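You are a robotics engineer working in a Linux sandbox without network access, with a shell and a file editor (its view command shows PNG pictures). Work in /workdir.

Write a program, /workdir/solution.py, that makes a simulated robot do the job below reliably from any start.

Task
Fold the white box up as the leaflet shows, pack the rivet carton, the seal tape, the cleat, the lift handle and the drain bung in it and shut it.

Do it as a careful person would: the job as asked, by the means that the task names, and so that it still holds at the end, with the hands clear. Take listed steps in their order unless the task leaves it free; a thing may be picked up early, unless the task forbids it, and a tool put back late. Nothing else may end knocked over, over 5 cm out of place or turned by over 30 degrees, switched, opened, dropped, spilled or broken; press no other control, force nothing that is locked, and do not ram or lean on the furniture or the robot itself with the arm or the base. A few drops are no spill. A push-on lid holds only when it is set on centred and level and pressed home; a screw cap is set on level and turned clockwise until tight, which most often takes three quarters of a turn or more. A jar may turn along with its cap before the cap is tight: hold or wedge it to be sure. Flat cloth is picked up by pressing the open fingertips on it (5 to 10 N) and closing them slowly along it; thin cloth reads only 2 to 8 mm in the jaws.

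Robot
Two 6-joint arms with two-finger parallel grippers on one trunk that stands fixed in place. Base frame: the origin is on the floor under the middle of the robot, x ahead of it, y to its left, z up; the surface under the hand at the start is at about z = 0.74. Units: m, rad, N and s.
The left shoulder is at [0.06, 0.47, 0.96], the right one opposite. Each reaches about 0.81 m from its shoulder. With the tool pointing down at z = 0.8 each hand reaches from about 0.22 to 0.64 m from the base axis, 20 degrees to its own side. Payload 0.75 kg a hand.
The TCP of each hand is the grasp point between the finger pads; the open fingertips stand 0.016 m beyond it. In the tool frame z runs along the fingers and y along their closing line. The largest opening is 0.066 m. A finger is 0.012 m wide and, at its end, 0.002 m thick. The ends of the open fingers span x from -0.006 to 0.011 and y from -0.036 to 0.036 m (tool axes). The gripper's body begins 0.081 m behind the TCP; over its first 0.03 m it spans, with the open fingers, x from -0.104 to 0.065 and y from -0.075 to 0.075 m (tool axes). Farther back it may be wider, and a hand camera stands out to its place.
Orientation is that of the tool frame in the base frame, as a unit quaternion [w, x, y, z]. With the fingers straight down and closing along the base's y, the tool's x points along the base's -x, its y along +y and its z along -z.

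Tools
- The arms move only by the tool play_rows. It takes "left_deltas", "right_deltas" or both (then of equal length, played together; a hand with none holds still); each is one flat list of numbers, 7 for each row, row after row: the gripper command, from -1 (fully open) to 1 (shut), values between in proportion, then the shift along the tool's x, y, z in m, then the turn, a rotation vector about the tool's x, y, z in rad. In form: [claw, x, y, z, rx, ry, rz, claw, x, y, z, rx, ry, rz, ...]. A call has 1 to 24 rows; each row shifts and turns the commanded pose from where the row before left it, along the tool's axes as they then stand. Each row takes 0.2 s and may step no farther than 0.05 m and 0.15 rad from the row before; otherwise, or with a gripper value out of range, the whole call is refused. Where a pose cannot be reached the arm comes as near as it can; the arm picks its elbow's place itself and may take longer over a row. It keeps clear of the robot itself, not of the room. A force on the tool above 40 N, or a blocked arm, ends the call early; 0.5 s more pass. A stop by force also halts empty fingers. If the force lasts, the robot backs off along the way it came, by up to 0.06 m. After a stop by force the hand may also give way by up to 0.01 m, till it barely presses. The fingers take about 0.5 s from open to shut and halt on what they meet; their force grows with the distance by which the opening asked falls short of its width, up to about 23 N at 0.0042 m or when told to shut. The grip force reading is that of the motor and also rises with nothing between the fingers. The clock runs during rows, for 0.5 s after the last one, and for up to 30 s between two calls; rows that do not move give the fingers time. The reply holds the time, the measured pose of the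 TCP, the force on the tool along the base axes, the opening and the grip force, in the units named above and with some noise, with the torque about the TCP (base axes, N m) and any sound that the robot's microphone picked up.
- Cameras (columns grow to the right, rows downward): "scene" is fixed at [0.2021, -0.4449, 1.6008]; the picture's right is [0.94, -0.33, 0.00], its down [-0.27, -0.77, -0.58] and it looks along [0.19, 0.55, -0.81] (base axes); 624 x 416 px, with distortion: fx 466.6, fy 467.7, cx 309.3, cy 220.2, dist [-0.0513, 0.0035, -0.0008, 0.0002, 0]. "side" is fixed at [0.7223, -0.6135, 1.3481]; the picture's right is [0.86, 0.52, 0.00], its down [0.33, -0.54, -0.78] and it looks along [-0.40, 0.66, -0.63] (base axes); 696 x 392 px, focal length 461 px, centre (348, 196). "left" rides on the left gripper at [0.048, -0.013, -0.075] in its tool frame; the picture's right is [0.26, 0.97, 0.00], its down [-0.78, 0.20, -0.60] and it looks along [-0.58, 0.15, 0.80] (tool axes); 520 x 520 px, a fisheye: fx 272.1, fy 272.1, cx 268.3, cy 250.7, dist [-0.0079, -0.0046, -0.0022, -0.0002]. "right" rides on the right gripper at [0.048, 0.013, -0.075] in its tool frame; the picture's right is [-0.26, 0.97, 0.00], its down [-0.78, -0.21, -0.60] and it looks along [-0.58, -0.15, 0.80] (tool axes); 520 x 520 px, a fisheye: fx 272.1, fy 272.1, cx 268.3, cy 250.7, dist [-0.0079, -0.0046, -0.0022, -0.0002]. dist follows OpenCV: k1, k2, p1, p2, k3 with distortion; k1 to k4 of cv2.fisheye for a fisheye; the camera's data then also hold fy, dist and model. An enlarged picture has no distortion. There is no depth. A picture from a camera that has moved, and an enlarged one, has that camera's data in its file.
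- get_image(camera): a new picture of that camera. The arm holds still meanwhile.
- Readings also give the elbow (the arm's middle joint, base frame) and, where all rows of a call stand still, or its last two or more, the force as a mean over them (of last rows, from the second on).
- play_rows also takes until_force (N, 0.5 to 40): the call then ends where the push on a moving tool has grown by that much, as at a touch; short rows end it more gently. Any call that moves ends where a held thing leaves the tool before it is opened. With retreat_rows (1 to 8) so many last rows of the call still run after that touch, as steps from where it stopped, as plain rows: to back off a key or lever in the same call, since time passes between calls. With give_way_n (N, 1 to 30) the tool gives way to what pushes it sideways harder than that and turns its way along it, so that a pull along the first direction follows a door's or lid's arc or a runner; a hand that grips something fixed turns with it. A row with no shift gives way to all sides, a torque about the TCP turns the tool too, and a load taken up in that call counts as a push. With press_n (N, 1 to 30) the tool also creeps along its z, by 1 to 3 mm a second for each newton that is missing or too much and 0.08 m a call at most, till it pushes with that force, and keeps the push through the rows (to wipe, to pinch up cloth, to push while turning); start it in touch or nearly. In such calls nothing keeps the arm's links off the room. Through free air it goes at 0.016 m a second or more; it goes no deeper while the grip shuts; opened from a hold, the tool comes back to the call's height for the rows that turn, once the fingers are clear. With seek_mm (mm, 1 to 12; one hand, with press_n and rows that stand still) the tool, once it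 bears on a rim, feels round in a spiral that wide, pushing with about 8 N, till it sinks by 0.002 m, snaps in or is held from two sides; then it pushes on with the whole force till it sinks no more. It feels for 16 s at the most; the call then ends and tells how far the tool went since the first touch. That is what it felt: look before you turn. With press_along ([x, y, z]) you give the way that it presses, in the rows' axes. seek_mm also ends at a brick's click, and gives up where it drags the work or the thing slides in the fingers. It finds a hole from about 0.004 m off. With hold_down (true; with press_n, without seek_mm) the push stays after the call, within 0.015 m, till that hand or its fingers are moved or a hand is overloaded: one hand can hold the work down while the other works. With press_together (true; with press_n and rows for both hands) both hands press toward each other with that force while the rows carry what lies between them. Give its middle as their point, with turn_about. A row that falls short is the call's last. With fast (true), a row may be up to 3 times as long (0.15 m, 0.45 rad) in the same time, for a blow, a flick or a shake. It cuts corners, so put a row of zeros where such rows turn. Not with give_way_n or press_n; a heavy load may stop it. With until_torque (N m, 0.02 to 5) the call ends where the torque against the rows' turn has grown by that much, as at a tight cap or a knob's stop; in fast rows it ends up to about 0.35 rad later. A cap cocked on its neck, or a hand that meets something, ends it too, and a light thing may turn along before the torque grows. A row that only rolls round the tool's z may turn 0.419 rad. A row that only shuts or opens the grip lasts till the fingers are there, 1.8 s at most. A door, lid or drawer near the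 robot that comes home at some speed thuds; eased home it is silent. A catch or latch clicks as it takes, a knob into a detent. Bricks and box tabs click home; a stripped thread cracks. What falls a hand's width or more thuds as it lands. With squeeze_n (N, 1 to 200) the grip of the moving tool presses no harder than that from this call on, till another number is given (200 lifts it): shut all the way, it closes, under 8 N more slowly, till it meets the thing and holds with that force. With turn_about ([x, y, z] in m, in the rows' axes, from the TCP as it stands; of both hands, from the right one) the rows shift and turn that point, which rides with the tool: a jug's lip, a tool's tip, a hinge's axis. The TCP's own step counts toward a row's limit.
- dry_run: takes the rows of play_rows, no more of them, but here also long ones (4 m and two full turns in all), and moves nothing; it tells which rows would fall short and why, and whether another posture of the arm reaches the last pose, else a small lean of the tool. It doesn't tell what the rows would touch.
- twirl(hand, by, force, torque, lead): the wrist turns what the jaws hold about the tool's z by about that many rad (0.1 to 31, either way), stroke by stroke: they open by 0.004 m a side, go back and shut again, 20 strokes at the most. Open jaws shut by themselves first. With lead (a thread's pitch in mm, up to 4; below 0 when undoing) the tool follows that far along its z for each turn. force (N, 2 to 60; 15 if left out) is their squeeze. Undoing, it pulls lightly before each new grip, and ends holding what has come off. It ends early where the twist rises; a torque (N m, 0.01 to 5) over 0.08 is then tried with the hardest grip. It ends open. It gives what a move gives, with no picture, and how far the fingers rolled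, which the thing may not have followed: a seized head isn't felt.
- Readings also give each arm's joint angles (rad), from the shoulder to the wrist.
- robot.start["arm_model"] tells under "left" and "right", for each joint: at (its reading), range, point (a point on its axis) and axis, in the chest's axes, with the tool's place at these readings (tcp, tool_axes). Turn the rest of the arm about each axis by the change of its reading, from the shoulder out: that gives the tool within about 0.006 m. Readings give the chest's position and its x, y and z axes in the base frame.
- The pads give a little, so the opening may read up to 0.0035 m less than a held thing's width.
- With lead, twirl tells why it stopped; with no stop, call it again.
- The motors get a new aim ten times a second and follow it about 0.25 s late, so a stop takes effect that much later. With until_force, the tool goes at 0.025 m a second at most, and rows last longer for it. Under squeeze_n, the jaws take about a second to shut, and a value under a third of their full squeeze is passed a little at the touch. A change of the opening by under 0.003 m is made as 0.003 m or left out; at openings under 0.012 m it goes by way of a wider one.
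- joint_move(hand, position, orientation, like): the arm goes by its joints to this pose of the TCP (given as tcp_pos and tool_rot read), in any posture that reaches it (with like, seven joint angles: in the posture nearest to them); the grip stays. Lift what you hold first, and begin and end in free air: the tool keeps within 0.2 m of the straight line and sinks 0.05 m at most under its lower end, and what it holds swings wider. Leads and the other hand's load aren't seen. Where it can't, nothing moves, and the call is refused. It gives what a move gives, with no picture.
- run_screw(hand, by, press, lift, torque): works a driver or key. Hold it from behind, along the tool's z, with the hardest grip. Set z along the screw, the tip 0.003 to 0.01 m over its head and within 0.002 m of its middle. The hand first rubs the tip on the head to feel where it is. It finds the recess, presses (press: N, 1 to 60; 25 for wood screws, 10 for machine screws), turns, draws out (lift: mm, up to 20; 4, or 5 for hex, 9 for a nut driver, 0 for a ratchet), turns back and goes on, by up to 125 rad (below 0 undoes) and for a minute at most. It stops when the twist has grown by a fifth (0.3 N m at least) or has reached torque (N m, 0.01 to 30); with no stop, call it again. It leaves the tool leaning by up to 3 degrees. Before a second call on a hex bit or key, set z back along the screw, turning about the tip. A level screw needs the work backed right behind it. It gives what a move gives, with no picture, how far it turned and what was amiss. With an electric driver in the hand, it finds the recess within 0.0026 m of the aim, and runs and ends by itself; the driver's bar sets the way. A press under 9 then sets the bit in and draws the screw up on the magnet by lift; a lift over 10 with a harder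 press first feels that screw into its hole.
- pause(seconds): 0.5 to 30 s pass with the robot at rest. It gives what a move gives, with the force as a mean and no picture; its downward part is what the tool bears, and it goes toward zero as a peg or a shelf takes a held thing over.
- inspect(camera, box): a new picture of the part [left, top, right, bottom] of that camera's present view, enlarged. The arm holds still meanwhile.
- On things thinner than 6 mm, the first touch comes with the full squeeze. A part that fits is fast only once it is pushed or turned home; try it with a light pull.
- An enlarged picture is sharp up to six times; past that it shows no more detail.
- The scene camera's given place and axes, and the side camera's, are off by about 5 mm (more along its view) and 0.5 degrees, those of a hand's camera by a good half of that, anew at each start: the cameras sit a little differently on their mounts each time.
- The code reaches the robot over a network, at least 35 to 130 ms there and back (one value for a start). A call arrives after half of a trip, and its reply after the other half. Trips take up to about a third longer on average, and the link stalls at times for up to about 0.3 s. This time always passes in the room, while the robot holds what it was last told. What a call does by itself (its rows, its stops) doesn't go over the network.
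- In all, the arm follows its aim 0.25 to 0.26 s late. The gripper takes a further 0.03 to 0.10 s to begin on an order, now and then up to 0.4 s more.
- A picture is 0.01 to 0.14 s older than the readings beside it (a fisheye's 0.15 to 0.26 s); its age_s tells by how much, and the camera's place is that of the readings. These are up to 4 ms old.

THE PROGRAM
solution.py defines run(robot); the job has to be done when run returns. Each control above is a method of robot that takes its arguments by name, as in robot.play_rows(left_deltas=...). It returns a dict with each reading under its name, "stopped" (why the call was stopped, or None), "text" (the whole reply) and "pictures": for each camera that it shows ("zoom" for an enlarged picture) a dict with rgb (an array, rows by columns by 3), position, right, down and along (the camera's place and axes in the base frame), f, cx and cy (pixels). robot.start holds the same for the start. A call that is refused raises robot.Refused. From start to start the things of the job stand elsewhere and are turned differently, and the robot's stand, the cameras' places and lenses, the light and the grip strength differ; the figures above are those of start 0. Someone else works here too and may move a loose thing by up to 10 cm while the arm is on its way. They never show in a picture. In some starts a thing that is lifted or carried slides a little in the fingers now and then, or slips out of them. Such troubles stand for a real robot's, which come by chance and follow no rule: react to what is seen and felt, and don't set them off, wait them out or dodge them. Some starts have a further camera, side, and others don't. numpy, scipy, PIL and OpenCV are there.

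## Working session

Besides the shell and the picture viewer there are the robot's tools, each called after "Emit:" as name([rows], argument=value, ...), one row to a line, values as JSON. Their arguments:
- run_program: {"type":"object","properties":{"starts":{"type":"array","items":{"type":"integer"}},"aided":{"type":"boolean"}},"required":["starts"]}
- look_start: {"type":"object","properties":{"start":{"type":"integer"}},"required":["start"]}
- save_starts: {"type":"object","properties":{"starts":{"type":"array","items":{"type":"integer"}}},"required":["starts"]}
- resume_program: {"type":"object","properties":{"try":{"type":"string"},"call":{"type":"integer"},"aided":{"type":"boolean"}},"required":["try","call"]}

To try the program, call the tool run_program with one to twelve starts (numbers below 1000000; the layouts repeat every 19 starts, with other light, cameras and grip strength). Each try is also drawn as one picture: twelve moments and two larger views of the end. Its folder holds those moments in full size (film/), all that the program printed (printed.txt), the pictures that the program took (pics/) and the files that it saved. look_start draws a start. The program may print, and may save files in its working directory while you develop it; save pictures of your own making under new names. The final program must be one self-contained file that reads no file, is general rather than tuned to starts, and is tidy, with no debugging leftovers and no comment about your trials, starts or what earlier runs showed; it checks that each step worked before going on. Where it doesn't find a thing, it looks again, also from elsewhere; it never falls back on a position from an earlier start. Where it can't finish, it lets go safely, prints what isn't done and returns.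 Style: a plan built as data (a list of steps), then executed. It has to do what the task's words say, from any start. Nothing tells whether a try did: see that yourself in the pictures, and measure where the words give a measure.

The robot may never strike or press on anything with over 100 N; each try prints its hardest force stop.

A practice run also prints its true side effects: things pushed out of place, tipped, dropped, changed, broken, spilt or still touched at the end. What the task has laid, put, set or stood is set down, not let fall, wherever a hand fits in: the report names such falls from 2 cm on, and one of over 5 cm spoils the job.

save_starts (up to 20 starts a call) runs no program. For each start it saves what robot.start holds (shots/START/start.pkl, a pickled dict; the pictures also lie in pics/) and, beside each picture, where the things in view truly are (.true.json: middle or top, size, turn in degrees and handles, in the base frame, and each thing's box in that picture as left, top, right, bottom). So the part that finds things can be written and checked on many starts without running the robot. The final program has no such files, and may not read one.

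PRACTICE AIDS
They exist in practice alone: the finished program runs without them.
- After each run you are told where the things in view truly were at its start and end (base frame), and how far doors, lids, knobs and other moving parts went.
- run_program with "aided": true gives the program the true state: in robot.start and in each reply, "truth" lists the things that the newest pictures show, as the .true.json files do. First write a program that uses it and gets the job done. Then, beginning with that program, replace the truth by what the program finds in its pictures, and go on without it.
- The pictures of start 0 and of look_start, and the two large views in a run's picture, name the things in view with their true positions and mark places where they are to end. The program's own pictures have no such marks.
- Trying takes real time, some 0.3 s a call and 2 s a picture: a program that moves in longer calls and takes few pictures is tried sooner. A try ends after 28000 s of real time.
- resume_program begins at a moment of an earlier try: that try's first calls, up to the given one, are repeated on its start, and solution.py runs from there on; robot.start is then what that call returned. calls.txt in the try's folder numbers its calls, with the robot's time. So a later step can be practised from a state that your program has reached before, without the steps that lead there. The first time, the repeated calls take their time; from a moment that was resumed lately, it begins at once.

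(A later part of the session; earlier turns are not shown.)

View /workdir/pics/a.png

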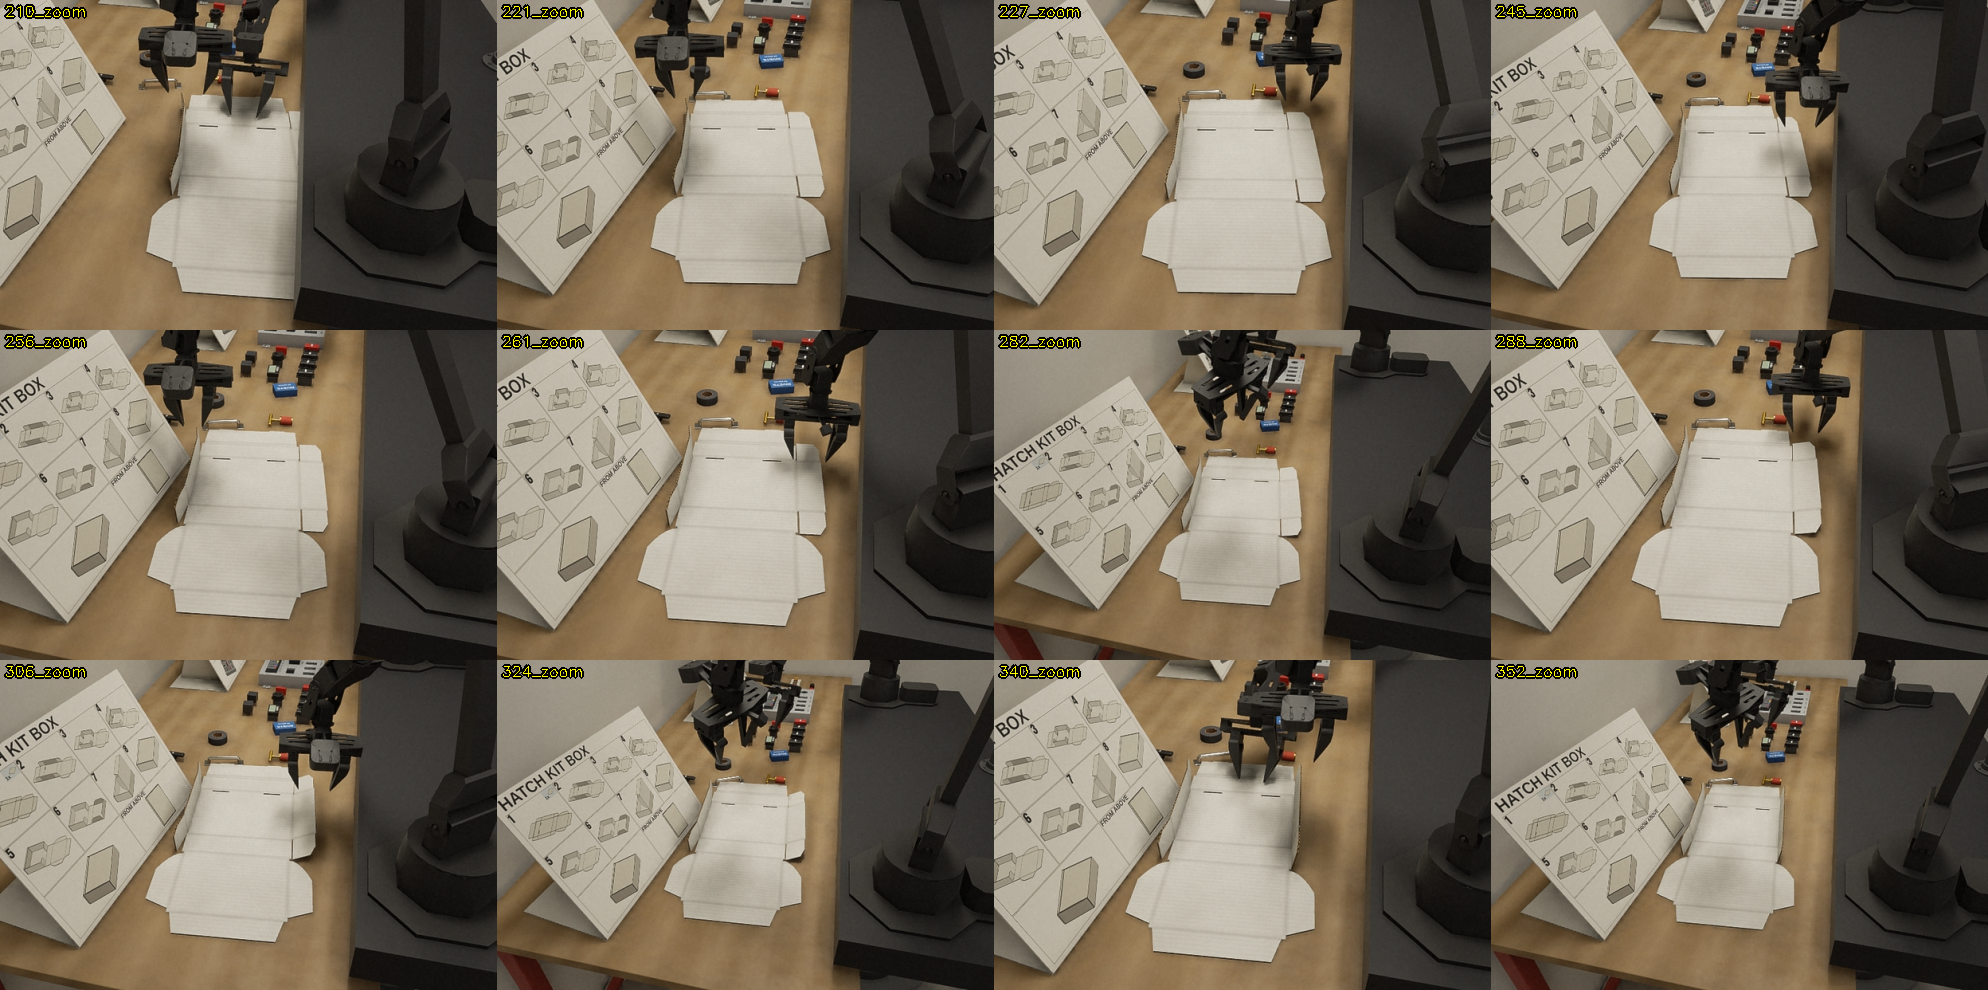

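```bash
cd /workdir; cat dev/rig.py
```

```text
# ---------------------------------------------------------------- moving the soft arms
TIP = pose([0.003, 0.0, 0.016], np.eye(3))
FRICTION = np.array([0.005, 0.0125, 0.007, 0.0015, 0.001, 0.0045])
COMPLIANCE = 1 / np.array([250.0, 265.0, 227.0, 40.0, 40.0, 20.0])
OPEN = 0.066


def sag(hand, q):
    """How far the arm's own weight pulls each joint from its aim."""
    t, p, a = chain(hand, q)
    upper, fore, along, across = (np.cross(v, -UP) @ a.T for v in (p[2] - p[1], p[3] - p[2], t[:3, 2], t[:3, 0]))
    outer = fore + 0.06 * along
    return np.array([0, 42.6 * upper[1] + 38.1 * outer[1], 26.6 * outer[2], 11.6 * along[3] - 2.1 * across[3],
                     8.8 * along[4] - 0.9 * across[4], 0]) / 1000


def aim(z, y=None, x=None):
    """Tool axes with the fingers along z and the closing line (or the camera's side) towards y (or x)."""
    z = unit(z)
    x = unit(np.cross(y, z)) if x is None else unit(x - z * (z @ x))
    return np.column_stack([x, np.cross(z, x), z])


class Goal:
    """Where the fingertips are to be, how far open, and with what force they push on the work."""

    def __init__(self, p, r, gap=None, push=(0, 0, 0)):
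        self.p, self.r, self.gap, self.push = np.array(p, float), np.array(r), gap, np.array(push, float)

    def but(self, by=(0, 0, 0), **new):
        return Goal(**{"p": self.p + by, "r": self.r, "gap": self.gap, "push": self.push, **new})

    def towards(self, other, s):
        return Goal(self.p + s * (other.p - self.p), self.r @ rotm(s * rotv(self.r.T @ other.r)),
                    self.gap + s * (other.gap - self.gap), self.push + s * (other.push - self.push))


class Trouble(Exception):
    """A step did not work."""


def require(condition, otherwise):
    if not condition:
        raise Trouble(otherwise)


class Rig:
    """The robot with its calibration: takes true fingertip goals, gives true poses and pictures."""

    def __init__(self, robot):
        self.robot, self.reply = robot, robot.start
        self.cal, self.ground = Calibration(robot.start), Ground()
        self.lenses = {name: Camera(pic) for name, pic in robot.start["pictures"].items()}
        self.aims, self.goal, self.slide = {}, {}, {}
        self.clicks, self.lost_at = 0, None
        self.trim = {h: np.zeros(3) for h in HANDS}
        for h in HANDS:
            q = self.joints(h)
            self.aims[h], self.goal[h], self.slide[h] = fk(h, q - sag(h, q)), self.here(h), np.zeros(6)
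            if np.linalg.norm(rotv(DOWN @ self.aims[h][:3, :3])) < 0.03:
                self.aims[h][:3, :3] = DOWN

    def joints(self, hand):
        return ik(hand, read_pose(self.reply, hand))

    def tip(self, hand):
        return self.cal.tool(hand, self.joints(hand)) @ TIP

    def gap(self, hand):
        return self.reply[hand + "_grip_width"]

    def here(self, hand):
        t = self.tip(hand)
        return Goal(t[:3, 3], t[:3, :3], self.goal[hand].gap if hand in self.goal else self.gap(hand))

    def miss(self, hand):
        return self.goal[hand].p - self.tip(hand)[:3, 3]

    def joints_for(self, hand, goal):
        return self.cal.joints(hand, pose(goal.p, goal.r) @ inv(TIP))

    def rooms(self, **goals):
        arms = {h: (self.joints_for(h, g), OPEN if g.gap is None else g.gap) for h, g in goals.items()}
        out = rooms(self.ground, arms)
        for h, goal in goals.items():
            if out[h + " joints"] < -0.015:
                out[h + " joints"] -= np.linalg.norm((self.cal.tool(h, arms[h][0]) @ TIP)[:3, 3] - goal.p)
        return out

    def room(self, **paths):
        """The least spare room while the hands go through these goals together."""
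        paths = {h: p if isinstance(p, list) else [p] for h, p in paths.items()}
        for h, path in paths.items():
            if np.abs(np.diff([self.joints_for(h, g) for g in path], axis=0)).max(initial=0) > 3:
                return -0.05
        return min(min(self.rooms(**{h: p[min(k, len(p) - 1)] for h, p in paths.items()}).values())
                   for k in range(max(map(len, paths.values()))))

    def row(self, hand, goal, last_q):
        """One row towards a goal, allowing for the joints' sag, friction and give."""
        q = self.joints_for(hand, goal.but(self.trim[hand]))
        self.slide[hand] = np.clip(self.slide[hand] + (q - last_q) / 0.003, -1, 1)
        load = COMPLIANCE * (goal.push @ jacobian(hand, q)[:3])
        step = inv(self.aims[hand]) @ fk(hand, q - sag(hand, q) + FRICTION * self.slide[hand] + load)
        shift, turn = step[:3, 3], rotv(step[:3, :3])
        shift, turn = shift / max(1, np.linalg.norm(shift) / 0.049), turn / max(1, np.linalg.norm(turn) / 0.149)
        self.aims[hand] = self.aims[hand] @ pose(shift, rotm(turn))
        return [float(np.clip(1 - 2 * goal.gap / OPEN, -1, 1)), *shift.tolist(), *turn.tolist()], q

    def move(self, speed=0.1, rest=0, trims=None, squeeze=200, **paths):
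        """Lead the hands through their goals together."""
        todo = self.stations({h: p if isinstance(p, list) else [p] for h, p in paths.items()}, speed)
        todo += todo[-1:] * rest
        q = {h: self.joints_for(h, self.goal[h].but(self.trim[h])) for h in paths}
        for h in paths:
            angles = np.array([q[h]] + [self.joints_for(h, station[h]) for station in todo])
            if np.abs(np.diff(angles, axis=0)).max() > 2:
                raise Trouble(f"the {h} wrist cannot turn that far")
        self.guard(todo)
        self.trim.update(trims or {})
        while todo:
            rows, done = {h + "_deltas": [] for h in paths}, min(len(todo), 24)
            for station, h in itertools.product(todo[:done], paths):
                row, q[h] = self.row(h, station[h], q[h])
                rows[h + "_deltas"] += row
            self.reply = self.robot.play_rows(squeeze_n=squeeze, **rows)
            self.clicks += self.reply["text"].count("click")
            stop = self.reply["stopped"] or "out of reach" in self.reply["text"] and "a hand could not reach"
            if stop:
                self.aims = {h: fk(h, self.joints(h) - sag(h, self.joints(h))) for h in HANDS}
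                self.goal.update({h: self.here(h) for h in paths})
                if "left the tool" not in stop:
                    raise Trouble(stop)
                self.lost_at = self.goal[next(iter(paths))].p
                done = int(re.search(r"row (\d+)|$", stop).group(1) or done)
            self.goal.update(todo[done - 1])
            todo = todo[done:]

    def past_deck(self, hand, goal):
        """The goal, moved ahead as far as it takes to clear the robot's deck."""
        return goal.but([max(-self.rooms(**{hand: goal})[hand + " deck"], 0), 0, 0])

    def way(self, hand, a, b):
        """Goals from a to b along which the joints turn evenly, and the height changes evenly."""
        qa, qb = self.joints_for(hand, a), self.joints_for(hand, b)
        n = 1 + int(max(np.linalg.norm(b.p - a.p) / 0.033, np.linalg.norm((qb - qa)[3:]) / 0.12))
        tips = [self.cal.tool(hand, qa + (qb - qa) * k / n) @ TIP for k in range(1, n)]
        return [Goal([*t[:2, 3], z], t[:3, :3], b.gap) for t, z in zip(tips, np.linspace(a.p[2], b.p[2], n + 1)[1:])] + [b]

    def detour(self, hand, a, b):
        """The way for a hand with a load, bowed towards the robot till both clear what stands on the table."""
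        way, load = self.way(hand, a, b), np.array([[*rz(k * np.pi / 6) @ [0.06, 0, -0.015], 0] for k in range(12)])

        def bowed(by):
            return [self.past_deck(hand, g.but([-by * np.sin(np.pi * k / len(way)), 0, 0])) for k, g in enumerate(way[:-1], 1)]

        def cost(by):
            return 0.02 * by - sum(min(0, self.room(**{hand: g}), self.ground.room(load + [*g.p, 0])) for g in bowed(by))

        return bowed(min(np.linspace(0, 0.5, 8) * np.linalg.norm(b.p - a.p), key=cost)) + [b]

    def travel(self, hand, goal, clear, below=0.0, squeeze=200):
        """Go up, over what is in the way (the balls clear, by below more) and down to a goal in free air."""
        start, other = self.goal[hand].but(push=(0, 0, 0)), OTHER[hand]
        best = (-1, None)
        for height in TABLE + below + np.array([0.05, 0.09, 0.13, 0.18, 0.24]):
            a, b = (self.past_deck(hand, g.but(UP * max(height - g.p[2], 0))) for g in (start, goal))
            way = self.way(hand, a, b)
            room = min(self.room(**{hand: way[::2], other: self.goal[other]}), min(
                min(apart(body(hand, self.joints_for(hand, g), OPEN), clear) - 0.025, g.p[2] - TABLE - 0.03) - below
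                for g in way[::2]))
            if room > best[0] + 0.002:
                best = room, [a] + way + [goal]
            if room > 0.004:
                break
        self.move(speed=0.2, rest=1, squeeze=squeeze, **{hand: best[1]})
        self.learn_trim(hand)

    def settle(self, hand, within=0.001, axes=(1, 1, 1), tries=4, squeeze=200):
        """Trim the aim till the free fingertips are at their goal."""
        for _ in range(tries):
            miss = self.miss(hand) * axes
            if np.linalg.norm(miss) < within:
                return
            self.move(trims={hand: np.clip(self.trim[hand] + 0.7 * miss, -0.02, 0.02)}, squeeze=squeeze,
                      **{hand: self.goal[hand]})

    def learn_trim(self, hand):
        self.trim[hand] = self.trim[hand] + 0.4 * self.miss(hand)

    def learn_fingers(self, hand):
        """The fingertips rest on a surface of known height: that tells how long the fingers truly are."""
        if self.reply[hand + "_ft_force"][2] > 5:
            self.cal.fingers[hand][2, 3] += np.clip(self.miss(hand)[2], -0.004, 0.002) / self.goal[hand].r[2, 2]

    def creep(self, hand, goals):
        """Go through goals in a row, trimming the aim at each, while the joints keep sliding one way."""
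        for k, goal in enumerate(goals):
            self.move(speed=0.03, trims={hand: self.trim[hand] + 0.5 * (k > 0) * self.miss(hand)}, **{hand: goal})

    def look(self, name, at=None, radius=None):
        """A calibrated picture, enlarged to a ball round a point if one is given."""
        q, lens = self.joints(name) if name in HANDS else None, self.lenses[name]
        t = self.cal.camera(name, q, lens.t)
        if at is None:
            pic = self.robot.get_image(camera=name)["pictures"][name]
        else:
            size = np.array(lens.rgb.shape[1::-1])
            u = np.clip(lens.lens((at - t[:3, 3]) @ t[:3, :3]), 10, size - 10)
            k = lens.f[0] * radius / np.linalg.norm(at - t[:3, 3])
            part = np.r_[np.maximum(u - k, 0), np.minimum(u + k, size)]
            pic = self.robot.inspect(camera=name, box=[int(v) for v in part])["pictures"]["zoom"]
        return self.place(View(pic, name, q))

    def place(self, view):
        view.t, view.mount = self.cal.camera(view.name, view.q, self.lenses[view.name].t), self.cal.mount.get(view.name)
        return view

    def roomiest(self, options, enough=0.005):
        """The first of the options (paths by hand) that has room enough, else the one with most."""
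        best = (-1, None)
        for paths in options:
            best = max(best, (self.room(**paths), paths), key=first)
            if best[0] > enough:
                break
        return best[1]

    def wait(self, seconds):
        for _ in range(int(np.ceil(seconds / 30))):
            self.reply = self.robot.pause(seconds=max(float(seconds / np.ceil(seconds / 30)), 0.5))

    def stations(self, paths, speed):
        """The hands' goals row by row; a hand whose list is shorter waits at its last."""
        out = [{h: self.goal[h] for h in paths}]
        for k in range(max(map(len, paths.values()))):
            ends = {h: path[min(k, len(path) - 1)] for h, path in paths.items()}
            legs = {h: (out[-1][h], g.but(gap=out[-1][h].gap if g.gap is None else g.gap)) for h, g in ends.items()}
            n = int(np.ceil(max(max(np.linalg.norm(b.p - a.p) / (0.2 * speed), np.linalg.norm(b.push - a.push) / 6,
                                    np.linalg.norm(rotv(a.r.T @ b.r)) / 0.13, 1) for a, b in legs.values())))
            out += [{h: a.towards(b, j / n) for h, (a, b) in legs.items()} for j in range(1, n + 1)]
        return out[1:]

    def guard(self, stations):
        """Refuse a move that would lead into the table, the deck or the other arm."""
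        now = self.rooms(**self.goal)
        for station in stations[::-2]:
            for kind, room in self.rooms(**self.goal | station).items():
                if room < min(TOUCHING.get(kind.split()[-1], -1), now[kind] - 0.002):
                    raise Trouble(f"no room ({kind})")
```

```bash
cd /workdir; grep -h "out of reach" runs/*/out.txt runs/*/printed.txt 2>/dev/null | cut -c1-420 | tail -8; grep -l "out of reach" runs/*/out.txt; cat dev/body.py; grep -n "def front_pins" -A14 dev/moves.py; grep -n "def side_hands" -A8 dev/moves.py;  grep -n "def side_push" -A12 dev/moves.py
```

```text
  !! call 421 ["left hand out of reach, approached as far as the arm can: row 4 (row 4: the arm would meet the robot's body; short by 0.009 m and 0.0 rad)"] None
  !! call 423 ["left hand out of reach, approached as far as the arm can: row 1 (row 1: the arm would meet the robot's body; short by 0.003 m and 0.017 rad)"] None
  !! call 448 ["left hand out of reach, approached as far as the arm can: row 4 (row 4: the arm would meet the robot's body; short by 0.006 m and 0.0 rad)"] None
  !! call 450 ["left hand out of reach, approached as far as the arm can: row 1 (row 1: the arm would meet the robot's body; short by 0.004 m and 0.017 rad)"] None
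  !! call 456 ['left hand out of reach, approached as far as the arm can: row 2 (row 2: joint 2 at its end (1 is at the shoulder); short by 0.01 m and 0.0 rad)'] None
  !! call 507 ["left hand out of reach, approached as far as the arm can: row 4 (row 4: the arm would meet the robot's body; short by 0.01 m and 0.017 rad)"] None
  !! call 509 ["left hand out of reach, approached as far as the arm can: row 1 (row 1: the arm would meet the robot's body; short by 0.003 m and 0.017 rad)"] None
  !! call 534 ["left hand out of reach, approached as far as the arm can: row 4 (row 4: the arm would meet the robot's body; short by 0.006 m and 0.0 rad)"] None
runs/019_start8/out.txt
runs/020_start8/out.txt
runs/021_start8/out.txt
runs/029_start8/out.txt
runs/032_start8/out.txt
runs/041_start8/out.txt
runs/055_start14/out.txt
runs/079_start112/out.txt
runs/088_start218/out.txt
runs/096_start242/out.txt
runs/098_start256/out.txt


# ---------------------------------------------------------------- room for the arms
DECK_FRONT, DECK_BOTTOM, DECK_TOP = 0.18, 0.77, 0.833


def along_edges(corners, pairs, step):
    return np.vstack([np.linspace(corners[i], corners[k], 2 + int(np.linalg.norm(corners[i] - corners[k]) / step))
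                      for i, k in pairs])


def frustum(a, b):
    """Points on the edges between two level rectangles, each x, x, y, y, z in mm."""
    corners = np.array([(r[i], r[k], r[4]) for r in (a, b) for i, k in ((0, 2), (1, 2), (1, 3), (0, 3))]) / 1000
    pairs = [(k + n, (k + 1) % 4 + n) for k in range(4) for n in (0, 4)] + [(k, k + 4) for k in range(4)]
    return np.unique(along_edges(corners, pairs, 0.022), axis=0)


FINGER = np.vstack([frustum((-3, 9, 0, 2.5, 16), (-24, 22, 2, 26, -45)),
                    frustum((-26, 26, 0, 27, -55), (-26, 26, 0, 27, -76))])
HOUSING = np.vstack([frustum((-22, 22, -75, 75, -81), (-22, 22, -75, 75, -101)),
                     frustum((-104, -45, -22, 22, -96), (-122, -45, -22, 22, -150)),
                     frustum((42, 66, -23, -3, -72), (42, 66, -23, -3, -93))])


def body(hand, q, gap):
    """Balls (x, y, z, radius) that outline an arm and its hand, the fingers first."""
    t, joints, _ = chain(hand, q)
    finger = FINGER + [0, gap / 2, 0]
    points = np.vstack([finger, finger * [1, -1, 1], HOUSING * [1, SIDE[hand], 1]]) @ t[:3, :3].T + t[:3, 3]
    links = along_edges([joints[0], joints[2], joints[3], t[:3, 3] - 0.125 * t[:3, 2]], [(0, 1), (1, 2), (2, 3)], 0.035)
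    return np.vstack([np.c_[points, np.zeros(len(points))], np.c_[links, np.full(len(links), 0.036)]])


def apart(a, b):
    return (cdist(a[:, :3], b[:, :3]) - a[:, 3:] - b[:, 3]).min()


def off_deck(balls):
    d = np.column_stack([balls[:, 0] - DECK_FRONT, np.maximum(DECK_BOTTOM - balls[:, 2], balls[:, 2] - DECK_TOP)])
    return (np.linalg.norm(np.maximum(d, 0), axis=1) + np.minimum(d.max(1), 0) - balls[:, 3]).min()


def off_pedestal(hand, balls):
    """The spare room between a hand and the pedestal under its own shoulder."""
    p = balls[balls[:, 3] == 0]
    return (np.linalg.norm(p[:, :2] - shoulder(hand)[:2], axis=1) - np.interp(p[:, 2], [0.9, 0.92], [0.102, 0.092])).min()


def joint_room(q):
    """How far (scaled to m) the joints are from their ends, from a stretched elbow and from a straight wrist."""
    return 0.06 * min((q - LIMITS[:, 0]).min() - 0.08, (LIMITS[:, 1] - q).min() - 0.08, q[2] - 0.55, q[4] - 0.2)


def box_balls(box, step=0.03):
    """Points along the panels' rims and over the floor."""
    ts = box.frames()[0]
    flat = [along_edges(np.c_[poly, np.zeros(len(poly))], [(k - 1, k) for k in range(len(poly))], step) for poly in OUTLINES]
    flat[0] = table_grid((0, 0), 0.1, 0.2 / round(0.2 / step), 0).reshape(-1, 3) * [1, 0.75, 0]
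    points = np.vstack([p @ t[:3, :3].T + t[:3, 3] for p, t in zip(flat, ts)])
    return np.c_[points, np.zeros(len(points))]


class Ground:
    """How high things stand on the table, cell by cell."""
    CENTRE, HALF, CELL = np.array([0.45, 0.05]), 0.7, 0.005

    def __init__(self):
        self.fixed = np.zeros(self.grid.shape[:2], np.float32)
        self.height, self.free = self.fixed, self.fixed + 1

    @property
    def grid(self):
        return table_grid(self.CENTRE, self.HALF, self.CELL, TABLE)

    def under(self, thing, margin):
        return (np.abs((self.grid - thing.t[:3, 3]) @ thing.t[:3, :3]) < thing.size / 2 + margin).all(-1)

    def survey(self, overhead, box, things):
        """Note what else stands on the table. What is wide counts as rising away from the robot, like a leaflet's stand;
        what is small gets a margin, as its top may overhang its foot."""
        grid = self.grid
        flat = ((grid - box.t[:3, 3]) @ box.t[:3, :2]).reshape(-1, 2)
        blank = np.any([in_polygon(flat, poly) for poly in OUTLINES], 0).reshape(grid.shape[:2])
        free = (overhead.share("wood", grid, 1.0) > 0.45) | ndimage.binary_dilation(blank, iterations=4)
        x, y = grid[0, :, 0], grid[:, 0, 1]
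        off_table = np.cumsum((y > box.t[1, 3]) & (free[:, (x > 0.26) & (x < 0.44)].mean(1) < 0.6)) > 0
        free |= ndimage.binary_dilation(off_table, iterations=3)[:, None] | (x < 0.25)
        for thing in things:
            free |= self.under(thing, 0.01)
        wide = ndimage.binary_opening(~free, np.ones((13, 13)))
        small = ndimage.binary_dilation(ndimage.binary_opening(~free & ~wide, np.ones((3, 3))), iterations=2)
        self.fixed = np.where(wide, np.minimum(1.4 * self.CELL * np.cumsum(wide, 1), 0.27), 0.038 * small).astype(np.float32)
        self.mark(things)

    def mark(self, things):
        height = np.max([self.fixed] + [np.float32(thing.size[2]) * self.under(thing, 0) for thing in things], 0)
        outside, nearest = ndimage.distance_transform_edt(height == 0, return_indices=True)
        self.free = np.float32(self.CELL * np.where(height == 0, outside - 0.5, 0.5 - ndimage.distance_transform_edt(height)))
        self.height = height[tuple(nearest)]

    def room(self, balls):
        cells = (balls[:, :2] - self.CENTRE + self.HALF) / self.CELL
        beside, above = sample(self.free, cells, 1.0), balls[:, 2] - TABLE - sample(self.height, cells)
        return (np.maximum(beside, 0.6 * above) - balls[:, 3]).min()


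TOUCHING = {"arm": -0.014, "deck": -0.010, "table": -0.002}


def rooms(ground, arms):
    """The spare room (m) of each kind for arms given as joints and opening."""
    balls = {h: body(h, *arms[h]) for h in arms}
    out = {"the other arm": apart(*balls.values()) - 0.016} if len(arms) > 1 else {}
    for h, b in balls.items():
        out.update({h + " joints": joint_room(arms[h][0]), h + " deck": min(off_deck(b) - 0.012, off_pedestal(h, b)),
                    h + " table": b[2 * len(FINGER):, 2].min() - TABLE, h + " things": ground.room(b) - 0.003})
    return out


def tray_room(box, tool, gap, balls):
    """The spare room between an arm (its tool's pose and its balls) and the tray into which it reaches."""
    t, rest = inv(box.t) @ tool, balls[2 * len(FINGER):]
    tips, roots = (np.array([(x, s * (gap * 500 + y), z) for x in xs for s in (-1, 1)]) / 1000 @ t[:3, :3].T + t[:3, 3]
                   for xs, y, z in (((-3, 9), 2.5, 16), ((-24, 22), 26, -45)))
    p = np.vstack([tips, tips + (roots - tips) * (0.052 - tips[:, 2:]) / (roots - tips)[:, 2:]])
    return min(0.1 - np.abs(p[:, 0]).max(), 0.07 - np.abs(p[:, 1] - 0.002).max(),
               off_block(rest, box.t, [0, 0, 0], [0.107, 0.082, 0.056]),
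               off_block(rest, box.frames()[0][INDEX["lid"]], [0, 0.195, 0], [0.1, 0.1, 0.045]))


def off_block(balls, t, middle, half):
    beyond = np.abs((balls[:, :3] - t[:3, 3]) @ t[:3, :3] - middle) - half
    return (np.linalg.norm(np.maximum(beyond, 0), axis=1) + np.minimum(beyond.max(1), 0) - balls[:, 3]).min()
106:def front_pins(box):
107-    """Ways for the right hand to hold the blank down by its flat front."""
108-    return [pin(box, -10, -100, 38, 80, 16), pin(box, -50, -165, 38, 85, 14), pin(box, 70, -165, 32, 80, 14, 0, 90)]
109-
110-
111-def side_hands(box, s):
112-    """Where the hands go while a side is pushed over."""
113-    return {"left": [side_push(box, s, 19, 10), side_push(box, s, 150)], "right": front_pins(box)[0]}
114-
115-
116-def wall_pinch(box, tilt, aside, gap):
117-    """The jaws slantwise over the double wall, so that shutting them lifts the inner wall's foot."""
118-    z = rx(np.radians(tilt)) @ lean(aside, 0)
119-    return at(box, (-3, -70 + 0.3 * min(tilt, 0), 7 + 0.1 * aside + 0.2 * abs(tilt)), z, 180, gap)
120-
111:def side_hands(box, s):
112-    """Where the hands go while a side is pushed over."""
113-    return {"left": [side_push(box, s, 19, 10), side_push(box, s, 150)], "right": front_pins(box)[0]}
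114-
115-
116-def wall_pinch(box, tilt, aside, gap):
117-    """The jaws slantwise over the double wall, so that shutting them lifts the inner wall's foot."""
118-    z = rx(np.radians(tilt)) @ lean(aside, 0)
119-    return at(box, (-3, -70 + 0.3 * min(tilt, 0), 7 + 0.1 * aside + 0.2 * abs(tilt)), z, 180, gap)
59:def side_push(box, s, angle, clear=0):
60-    """The outer finger of the open hand behind a side that stands at angle."""
61-    if angle < 85:
62-        out, up = polar(np.interp(angle, [20, 50, 85], [44, 42, 48]) + clear, angle) + [1.5, -12]
63-    else:
64-        out, up = polar(38 + 2 * s, angle) + polar(1.5 + clear, angle - 90)
65-    return at(box, (s * (101.5 + out), -10, max(1.5 + up, 5)), -UP, -90, 60, finger=90 - 90 * s)
66-
67-
68-def swung(box, name, goal, degrees):
69-    """The goal carried round a panel's crease."""
70-    _, points, axes = box.frames()
71-    pivot, turn = points[INDEX[name]], rotm(axes[INDEX[name]] * np.radians(degrees))
```

```bash
cd /workdir; cat > /tmp/r1.py <<'E'
exec(open('/tmp/ur.py').read())
rig,view=unaided('154_start427')
b=Box(0.408,0.245,np.radians(6)); b['far']=86
for g in front_pins(b):
    q=rig.joints_for('right',g); print(q.round(2),{k:round(v*1000) for k,v in rig.rooms(right=g).items()})
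    print('  aim',(q-sag('right',q)+COMPLIANCE*(g.push@jacobian('right',q)[:3])).round(2))
    for s in (1,-1): print('   with left',s,[round(1000*rig.rooms(right=g,left=side_push(b,s,a))['the other arm']) for a in (20,60,90,120,150,170)])
for a in (20,80,120,155,175):
    g=side_push(b,-1,a); q=rig.joints_for('left',g); print(a,q.round(2),{k:round(v*1000) for k,v in rig.rooms(left=g).items()})
print(rig.cal.x)
E
python3 /tmp/r1.py; sed -n 1,58p dev/moves.py
```

```text
[0.27 0.28] -26.92043789656422 13
[ 0.98  1.26  0.58  0.42  0.72 -0.77] {'right joints': -7, 'right deck': 79, 'right table': 35, 'right things': 961}
  aim [ 0.98  1.27  0.6   0.41  0.76 -0.77]
   with left 1 [56, 37, 29, 27, 25, 23]
   with left -1 [22, 20, 0, 0, 7, 11]
[ 0.94  0.94  1.24  0.75  0.51 -1.25] {'right joints': 12, 'right deck': 79, 'right table': 34, 'right things': 961}
  aim [ 0.94  0.95  1.25  0.74  0.53 -1.25]
   with left 1 [123, 109, 99, 96, 91, 91]
   with left -1 [63, 53, 50, 53, 59, 65]
[0.82 1.41 0.23 0.35 1.04 0.78] {'right joints': -33, 'right deck': 73, 'right table': 45, 'right things': 961}
  aim [0.82 1.42 0.25 0.33 1.06 0.78]
   with left 1 [76, 69, 65, 61, 58, 59]
   with left -1 [116, 108, 99, 86, 77, 75]
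20 [ 0.81  0.42  2.14 -0.05  0.59  2.53] {'left joints': 23, 'left deck': 30, 'left table': 91, 'left things': 961}
80 [ 0.74  0.38  2.04 -0.05  0.72  2.46] {'left joints': 31, 'left deck': 71, 'left table': 122, 'left things': 961}
120 [ 0.69  0.43  1.97 -0.05  0.75  2.41] {'left joints': 33, 'left deck': 79, 'left table': 119, 'left things': 961}
155 [ 0.66  0.49  1.92 -0.05  0.73  2.38] {'left joints': 32, 'left deck': 79, 'left table': 104, 'left things': 961}
175 [ 0.65  0.52  1.91 -0.05  0.71  2.38] {'left joints': 30, 'left deck': 79, 'left table': 92, 'left things': 961}
{'scene': array([-0.  ,  0.01,  0.  ,  0.  , -0.01,  0.  ]), 'right': array([-0.01,  0.  , -0.  ,  0.04,  0.04, -0.02,  0.  , -0.01,  0.  ,  0.  ,  0.01, -0.  ,  0.  ,  0.  , -0.  ,  0.  , -0.  , -0.  ]), 'left': array([-0.  , -0.  ,  0.  ,  0.04,  0.  , -0.05, -0.  ,  0.  ,  0.  , -0.  ,  0.  ,  0.  ,  0.  , -0.  ,  0.  , -0.  , -0.  ,  0.  ]), 'side': array([-0., -0.,  0.,  0.,  0., -0.])}


# ---------------------------------------------------------------- the hands' moves, in the box's own axes
SIDES = {-1: "near", 1: "far"}
CARRY = 0.085


def lean(degrees, heading):
    """The fingers' direction: down, and leaning so far towards that heading (degrees)."""
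    a, b = np.radians([degrees, heading])
    return np.array([np.sin(a) * np.cos(b), np.sin(a) * np.sin(b), -np.cos(a)])


def level(heading):
    return lean(90, heading)


def polar(radius, degrees):
    return radius * np.array([np.cos(np.radians(degrees)), np.sin(np.radians(degrees))])


def at(box, place, z, camera, gap, push=(0, 0, 0), finger=None):
    """A goal in the box's axes (mm); with finger, the place is that of the fingertip lying towards that heading."""
    turn, r = rz(box.yaw), aim(z, x=level(camera) if np.isscalar(camera) else camera)
    p = np.array(place, float)
    if finger is not None:
        p -= np.sign(r[:, 1] @ level(finger)) * gap / 2 * r[:, 1]
    return Goal([*box.t[:2, 3], TABLE] + turn @ p / 1000, turn @ r, gap / 1000, turn @ push)


def resting(goal, force):
    """The goal raised so that the fingertips' lowest corner is at its height, pressing down."""
    drop = 0.0055 * abs(goal.r[2, 0]) + (goal.gap / 2 + 0.002) * abs(goal.r[2, 1])
    return goal.but(UP * drop, push=-UP * force)


def pin(box, u, v, tilt, heading, force=10, gap=50, camera=180):
    """Both fingertips press the board to the table."""
    return resting(at(box, (u, v, 3), lean(tilt, heading), heading + camera, gap), force)


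def ear_pinch(box, s, u=105.2, v=-130.5, gap=36, force=5):
    """The jaws across the end of a flat front ear, the inner finger at u, in the slit beside it."""
    return at(box, (s * (u + gap / 2), v, 0 if force else 1), -UP, 90, gap, -force * UP)


def ear_roll(box, s, angles, force=5):
    """The pinched ear turns its side up. The inner finger leans on the table, which adds to the squeeze."""
    return [swung(box, SIDES[s], ear_pinch(box, s), a).but(gap=0.028, push=rz(box.yaw) @ [-0.4 * s, 0, -1] * force)
            for a in angles]


def side_span(box, s, gap, angle=0, force=0):
    """The jaws span a side: the inner fingertip bears on its crease, the outer one lies lower, against its edge."""
    goal = swung(box, SIDES[s], at(box, (126 * s, -55, 3), -UP, 90, gap), angle - 3)
    return goal.but(push=rz(box.yaw) @ [-0.25 * s, 0, -1] * force)
```

```bash
cd /workdir; cat >> /tmp/ur.py <<'E'
def surveyed(run):
    rig,view=unaided(run); d=f'/workdir/runs/{run}/pics'
    fs=sorted(glob.glob(d+'/*.png'))[len(rig.lenses):]; ns=[int(os.path.basename(f)[:3]) for f in itertools.takewhile(lambda f:'zoom' not in f,fs)]
    V=[view(n) for n in ns]; own=[v for v in V if v.name in HANDS]; fixed=[v for v in V if v.name not in HANDS]
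    box=find_blank(fixed+own[:2],[0.4,0.1],0.3,np.radians(np.arange(-180,180,5)))[1]; locate(box,[view(n) for n in ns],0.012,{})
    j=object.__new__(Job); j.rig,j.box,j.taken_at,j.attempt=rig,box,{},0; j.things={e[0]:Thing(*e) for e in THINGS}
    oh=Overhead(own); j.note_things(oh); rig.ground.survey(oh,box,j.loose_things()); return j,view
E
cat dev/off.py; cat > /tmp/r2.py <<'E'
exec(open('/tmp/ur.py').read())
def note_thing(*a): pass
def note_place(stay,best,paths): print('    place', round(stay * 1000,1), '>', round(best[0] * 1000,1), (best[1] * [1000, 1000, 57.3]).round(), [why(**p) for p in paths(j.box.put(*best[1]))])
def why(**paths):
    paths = {h: p if isinstance(p, list) else [p] for h, p in paths.items()}
    return '%d %s@%d' % min((round(v * 1000), n, k) for k in range(max(map(len, paths.values()))) for n, v in j.rig.rooms(**{h: p[min(k, len(p) - 1)] for h, p in paths.items()}).items())
j,view=surveyed('154_start427'); print(j.box.t[:2,3],[(t.name,t.t[:2,3].round(3)) for t in j.loose_things()])
b=Box(0.37,0.245,0); b['far']=86
np.set_printoptions(precision=3)
for n,k in ((221,3),(227,3),(245,3),(256,3),(261,3),(282,4),(306,3),(324,4),(340,3),(352,4)):
    V=[view(n+i) for i in range(k)]; m,s=locate(b,V,0.04,{'near':(0,100)}); j.box=b
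    print(n,b.t[:2,3],np.degrees(b.yaw).round(),round(b['near']),j.rig.joints_for('right',front_pins(b)[0])[1].round(2))
    if n in (221,324,352): j.best_place(lambda box:[side_hands(box,-1)],(),'near',-1)
j.rig.ground.mark([]); j.best_place(lambda box:[side_hands(box,-1)],(),'near',-1)
E
python3 /tmp/r2.py
```

```text
exec(''.join(open(f'/workdir/dev/{n}.py').read() for n in open('/workdir/dev/parts.txt').read().split()))
import pickle,itertools,time,types
np.set_printoptions(precision=2,suppress=True,linewidth=200)
rig=Rig(types.SimpleNamespace(start=pickle.load(open('/workdir/shots/0/start.pkl','rb'))))
def why(**paths):
    paths = {h: p if isinstance(p, list) else [p] for h, p in paths.items()}; out={}
    for k in range(max(map(len, paths.values()))):
        for n,v in rig.rooms(**{h: p[min(k, len(p) - 1)] for h, p in paths.items()}).items():
            if v<out.get(n,(1,))[0]: out[n]=(v,k)
    return ', '.join(f'{n} {v*1000:.0f}@{k}' for n,(v,k) in sorted(out.items(),key=lambda a:a[1])[:3])
def box_room(b):
    B=box_balls(b); return min(rig.ground.room(B),off_deck(B))
def scan(f,xs=(.32,.35,.38,.41),ys=(.18,.22,.26),yaws=(-15,0,15,30),top=4):
    res=[]
    for x,y,a in itertools.product(xs,ys,yaws):
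        b=Box(x,y,np.radians(a)); P=f(b); res.append((min(rig.room(**P),box_room(b)),x,y,a,P,b))
    for r,x,y,a,P,b in sorted(res,key=lambda r:-r[0])[:top]: print(f'  {r*1000:.0f}',round(x,3),round(y,3),a,f'box {box_room(b)*1000:.0f};',why(**P))
[0.27 0.28] [('rivet carton', array([ 0.36, -0.12])), ('seal tape', array([ 0.52, -0.03])), ('cleat', array([0.62, 0.07])), ('lift handle', array([0.47, 0.07])), ('drain bung', array([0.35, 0.03]))]
221 [0.37 0.24] 11.0 0 1.16
    place -3.2 > -1.2 [370. 240.  11.] ['-3 left deck@0']
227 [0.371 0.24 ] 11.0 -1 1.17
245 [0.374 0.24 ] 11.0 -1 1.18
256 [0.382 0.251] 8.0 0 1.21
261 [0.382 0.251] 8.0 -1 1.21
282 [0.386 0.249] 7.0 9 1.21
306 [0.394 0.249] 6.0 25 1.22
324 [0.394 0.228] 5.0 26 1.11
340 [0.399 0.241] 6.0 79 1.19
352 [0.402 0.237] 6.0 79 1.18
    place -2.4 > -0.4 [402. 237.   6.] ['-2 right joints@0']
    place -2.4 > 5.6 [400. 201.   5.] ['6 right joints@0']
```

```bash
cd /workdir; cat dev/packing.py; sed -n 72,105p dev/moves.py; grep -n "joints" dev/job.py dev/moves.py dev/things.py | head
```

```text
# ---------------------------------------------------------------- planning how a thing gets into the box
class Packer:
    """Finds a hand, a grip and a place to set a thing down: in the box, or first at a handier spot on the table."""

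    def __init__(self, rig, box, thing):
        self.rig, self.box, self.thing, self.balls = rig, box, thing, box_balls(box, 0.015)
        self.ways = [(hand, grip) for grip in thing.grips() for hand in HANDS[::-1]]

    def room(self, hand, grip, t):
        """The spare room of a hand at the thing, if that lay at t, and on its way up from there."""
        rig, goal = self.rig, grasp(self.thing, t, *grip)
        q, above = (rig.joints_for(hand, g) for g in (goal, goal.but(UP * CARRY)))
        room = min(joint_room(q), joint_room(above))
        if room < -0.004 or np.abs(above - q).max() > 3:
            return room - 1
        if in_tray(self.box, t):
            gap = goal.gap - 0.01
            return min(rig.room(**{hand: goal}), tray_room(self.box, rig.cal.tool(hand, q), gap, body(hand, q, gap)))
        return min(room, rig.room(**{hand: goal}), apart(body(hand, q, goal.gap), self.balls) - 0.012)

    def takes(self, ways, t):
        """These ways to take the thing at t with their room, the best first."""
        return sorted(((min(self.room(*way, t), 0.003), way) for way in ways), key=first, reverse=True)

    def spots(self):
        """Free places on the table, the nearest first."""
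        spots = table_grid((0.45, -0.05), 0.2, 0.025, TABLE).reshape(-1, 3)
        for p in sorted(spots, key=lambda p: np.linalg.norm(p - self.thing.t[:3, 3])):
            ball = np.array([[*p, self.thing.size[0] / 2 + 0.012]])
            if p[0] > 0.29 and min(self.rig.ground.room(ball), apart(ball, self.balls)) > 0 and not in_tray(self.box, pose(p, DOWN)):
                yield from (pose(p, rz(yaw)) for yaw in np.radians(np.arange(0, 360, 30)))

    def to_spot(self, takes, fits):
        """One of the best takes and the nearest spot that fits, if there are such."""
        takes = [way for room, way in takes if room > max(takes[0][0] - 0.002, -0.02)]
        for t in self.spots() if takes else ():
            way = next(((hand, grip) for hand, grip in takes if self.room(hand, grip[:2], t) > 0), None)
            if way and fits(t):
                return *way, t
        return None

    def aside(self, place):
        """A move out of the way of the box at another place."""
        move = self.to_spot(self.takes(self.ways, self.thing.t), lambda t: off_box(place, self.thing, t) > 0.04)
        require(move, f"no hand can move the {self.thing.name} aside")
        return move

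    def plan(self):
        """A move into the box, or else one that makes that easier."""
        thing = self.thing
        puts = {(hand, grip): max(((self.room(hand, grip, t), t) for t in slots(self.box, thing, grip[0])), key=first)
                for hand, grip in self.ways if grip[2] == 0 and thing.width(grip[0]) == thing.grip[2]}
        most = max(map(first, puts.values()))
        require(most > -0.004, f"no hand can set the {thing.name} into the box")
        roomy, possible = ([way for way in puts if puts[way][0] > least] for least in (min(most - 0.001, 0), -0.004))
        direct, tight, takes = (self.takes(ways, thing.t) for ways in (roomy, possible, self.ways))
        if direct[0][0] < min(takes[0][0] - 0.004, 0):
            move = self.to_spot(takes[:6], lambda t: any(self.room(*onward, t) > 0.005 for onward in roomy))
            if move:
                return move
        for room, way in (direct[0], tight[0]):
            if room > -0.02:
                return *way, puts[way][1]
        require(takes[0][0] < 0, f"no hand that can take the {thing.name} can pass it on")
        return self.fetch()

    def fetch(self):
        """A grip on the near end of a far thing, and a place to draw it to."""
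        thing, options = self.thing, []
        for (hand, (turn, tilt, _)), skew, share in itertools.product(self.ways, (-28, -14, 0, 14, 28), (0.05, 0.3, 0.5)):
            if abs(tilt) >= 32 and (not skew or thing.width(turn) < 0.04):
                grip = turn, tilt, skew, share * min(thing.width(turn + 90), 0.04 if thing.round else 0.06)
                goal = grasp(thing, thing.t, *grip)
                room, roll = self.rig.rooms(**{hand: goal}), abs(self.rig.joints_for(hand, goal)[5])
                room = min(room[hand + " joints"] + 0.008, room[hand + " table"] + 0.003, room[hand + " deck"],
                           0.2 * room[hand + " things"] + 0.007, 0.06 * (2.9 - roll), 0.006)
                options.append((room - 0.002 * share - 0.00003 * abs(skew), hand, grip))
        room, hand, grip = max(options)
        require(room > -0.002, f"no hand can get at the {thing.name}")
        ends = [thing.t[:3, 3] - 0.06 * level(bearing(hand, thing.t[:3, 3]) + aside) for aside in (0, -20, 20, -40, 40)]
        end = max(ends, key=lambda p: min(self.rig.ground.room(np.array([[*p, thing.size[0] / 2]])), 0))
        return hand, grip, pose(end, thing.t[:3, :3])
    return goal.but(p=pivot + turn @ (goal.p - pivot), r=turn @ goal.r)


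def wall_lift(box, angle, out=0, higher=0):
    """The lower finger of the open hand under the front wall, which stands at angle."""
    v, up = polar(np.interp(angle, [25, 60], [68, 40]), angle) + polar(1.5, angle - 90)
    return at(box, (0, -76.5 - v - out, 1.5 + up + higher), lean(45, 90), 180, 64, finger=-90)


def wall_roll(box, angle, slack):
    """The far finger leads the inner wall over the top, through angle in all; the near one stays outside the wall."""
    up, v = polar(6.9, min(angle, 90)) + polar(37, angle) + polar(1.5 + 2.5 * (angle < 60), angle - 90)
    tilt = np.interp(angle, [100, 160], [25, 17])
    gap = min(max(v + np.interp(angle, [90, 180], [slack, 8]), 30 * (angle < 90)) / np.cos(np.radians(tilt)), 65)
    push = -UP * np.interp(angle, [40, 90, 150], [0, 5, 8])
    return at(box, (0, -76.5 + v, 50.6 + up), lean(tilt, 90), 180, gap, push, finger=90)


def grip(box, name, u, v, heading, camera, gap=0, above=0):
    """The jaws across a panel's faces; place (mm) and the fingers' heading are those on the flat blank."""
    t = box.frames()[0][INDEX[name]]
    r = aim(level(heading), x=level(heading + 90 * camera))
    return Goal(t[:3, :3] @ [u, v, above] / 1000 + t[:3, 3], t[:3, :3] @ r, gap / 1000)


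def ear_name(s, end):
    return SIDES[s] + (" back ear" if end > 0 else " front ear")


def ear_turn(box, s, end, angles):
    name = ear_name(s, end)
    return [grip(box.copy({SIDES[s]: 88, name: a}), name, 127 * s, 114 * end, 90 + 90 * s, -end) for a in angles]
```

```bash
cd /workdir; cat dev/mk.py dev/all.py dev/one.py; cat > /tmp/r1.py <<'E'
exec(open('/tmp/ur.py').read())
rig,view=unaided('154_start427')
b=Box(0.408,0.245,np.radians(6)); b['far']=86
for a in ((-10,-100,38,80),(-10,-117,38,80),(-10,-117,44,80),(-10,-117,48,80),(-10,-117,44,72),(-10,-100,48,72)):
    g=pin(b,*a,16); q=rig.joints_for('right',g); print(a,q.round(2),{k:round(v*1000) for k,v in rig.rooms(right=g).items()})
    for s in (1,-1): print('   with left',s,[round(1000*rig.rooms(right=g,left=side_push(b,s,a))['the other arm']) for a in (20,60,90,120,150,170)])
E
python3 /tmp/r1.py
```

```text
import sys,base64,glob
exp=sys.argv[1]; st=''
if len(sys.argv)>2: st=base64.b64encode(open(sorted(glob.glob(f'runs/{sys.argv[2]}*/snap_{sys.argv[3]}.pkl'))[0],'rb').read()).decode()
parts=open('dev/parts.txt').read().split()
src=''.join(open(f'dev/{n}.py').read() for n in parts+['devtools',exp])+f'\nSTATE = "{st}"\n'
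compile(src,'s','exec'); open('solution.py','w').write(src)
def experiment(j):
    j.step = getattr(j, 'step', 0)
    while j.step < min(len(PLAN), UNTIL):
        what, step, args, creases = PLAN[j.step]
        for attempt in range(TRIES):
            j.attempt = attempt
            try:
                if attempt:
                    j.stand_back()
                    if j.box: j.find_box(creases)
                step(j, *args); break
            except Trouble as e:
                print('  TROUBLE', j.rig.robot.n, what, '-', str(e)[:100], [f.name for f in traceback.extract_tb(e.__traceback__) if hasattr(Job, f.name)])
                if j.box: peek(0, 0, 0.25)
        else: return
        j.step += 1; snap(what)
UNTIL, TRIES = 99, 5
def experiment(j):
    j.step = getattr(j, 'step', 0)
    UNTIL = j.step + 1
    while j.step < min(len(PLAN), UNTIL):
        what, step, args, creases = PLAN[j.step]
        for attempt in range(TRIES):
            j.attempt = attempt
            try:
                if attempt:
                    j.stand_back()
                    if j.box: j.find_box(creases)
                step(j, *args); break
            except Trouble as e:
                print('  TROUBLE', j.rig.robot.n, what, '-', str(e)[:100], [f.name for f in traceback.extract_tb(e.__traceback__) if hasattr(Job, f.name)])
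                if j.box: peek(0, 0, 0.25)
        else: return
        j.step += 1; snap(what)
UNTIL, TRIES = 99, 5
(-10, -100, 38, 80) [ 0.98  1.26  0.58  0.42  0.72 -0.77] {'right joints': -7, 'right deck': 79, 'right table': 35, 'right things': 961}
   with left 1 [56, 37, 29, 27, 25, 23]
   with left -1 [22, 20, 0, 0, 7, 11]
(-10, -117, 38, 80) [ 0.96  1.17  0.76  0.49  0.65 -0.86] {'right joints': -2, 'right deck': 79, 'right table': 35, 'right things': 961}
   with left 1 [68, 53, 46, 42, 37, 39]
   with left -1 [36, 28, 8, 8, 18, 27]
(-10, -117, 44, 80) [ 0.94  1.13  0.9   0.73  0.52 -1.1 ] {'right joints': 1, 'right deck': 79, 'right table': 24, 'right things': 961}
   with left 1 [82, 68, 62, 52, 47, 52]
   with left -1 [43, 34, 19, 21, 28, 37]
(-10, -117, 48, 80) [ 0.93  1.11  0.97  0.93  0.47 -1.3 ] {'right joints': 2, 'right deck': 79, 'right table': 16, 'right things': 961}
   with left 1 [89, 79, 73, 60, 54, 58]
   with left -1 [48, 39, 28, 29, 35, 43]
(-10, -117, 44, 72) [ 0.98  1.09  0.99  0.65  0.39 -0.92] {'right joints': 3, 'right deck': 79, 'right table': 24, 'right things': 961}
   with left 1 [86, 72, 62, 56, 51, 55]
   with left -1 [35, 33, 17, 19, 27, 37]
(-10, -100, 48, 72) [ 0.99  1.12  0.95  0.78  0.34 -1.03] {'right joints': 1, 'right deck': 79, 'right table': 17, 'right things': 961}
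   with left 1 [78, 67, 57, 51, 49, 50]
   with left -1 [25, 27, 11, 14, 23, 31]
```

```bash
cd /workdir; python3 - <<'E'
exec(open('dev/ed.py').read())
ed('moves','''def side_hands(box, s):''','''def side_pins(box):
    """How the right hand holds the blank while a side is pushed over, and a way that takes less reach."""
    return [{"right": front_pins(box)[0]}, {"right": pin(box, -10, -117, 44, 76, 16)}]


def side_hands(box, s):''','''    return {"left": [side_push(box, s, 19, 10), side_push(box, s, 150)], "right": front_pins(box)[0]}''','''    return {"left": [side_push(box, s, 19, 10), side_push(box, s, 150)]} | side_pins(box)[0]''')
ed('job','''        self.hold(front_pins(self.box)[0])''','''        self.hold(rig.roomiest(side_pins(self.box), 0)["right"])''')
s=open('dev/all.py').read().replace('UNTIL, TRIES = 99, 5','''UNTIL, TRIES = 3, 5
_sp = side_pins
def side_pins(box): return _sp(box)[1:] if where().endswith('raise_side') and 'side_hands' not in [f.name for f in traceback.extract_stack()] else _sp(box)''')
open('dev/x1.py','w').write(s)
E
python3 dev/mk.py x1
```

```text
(no output)
```

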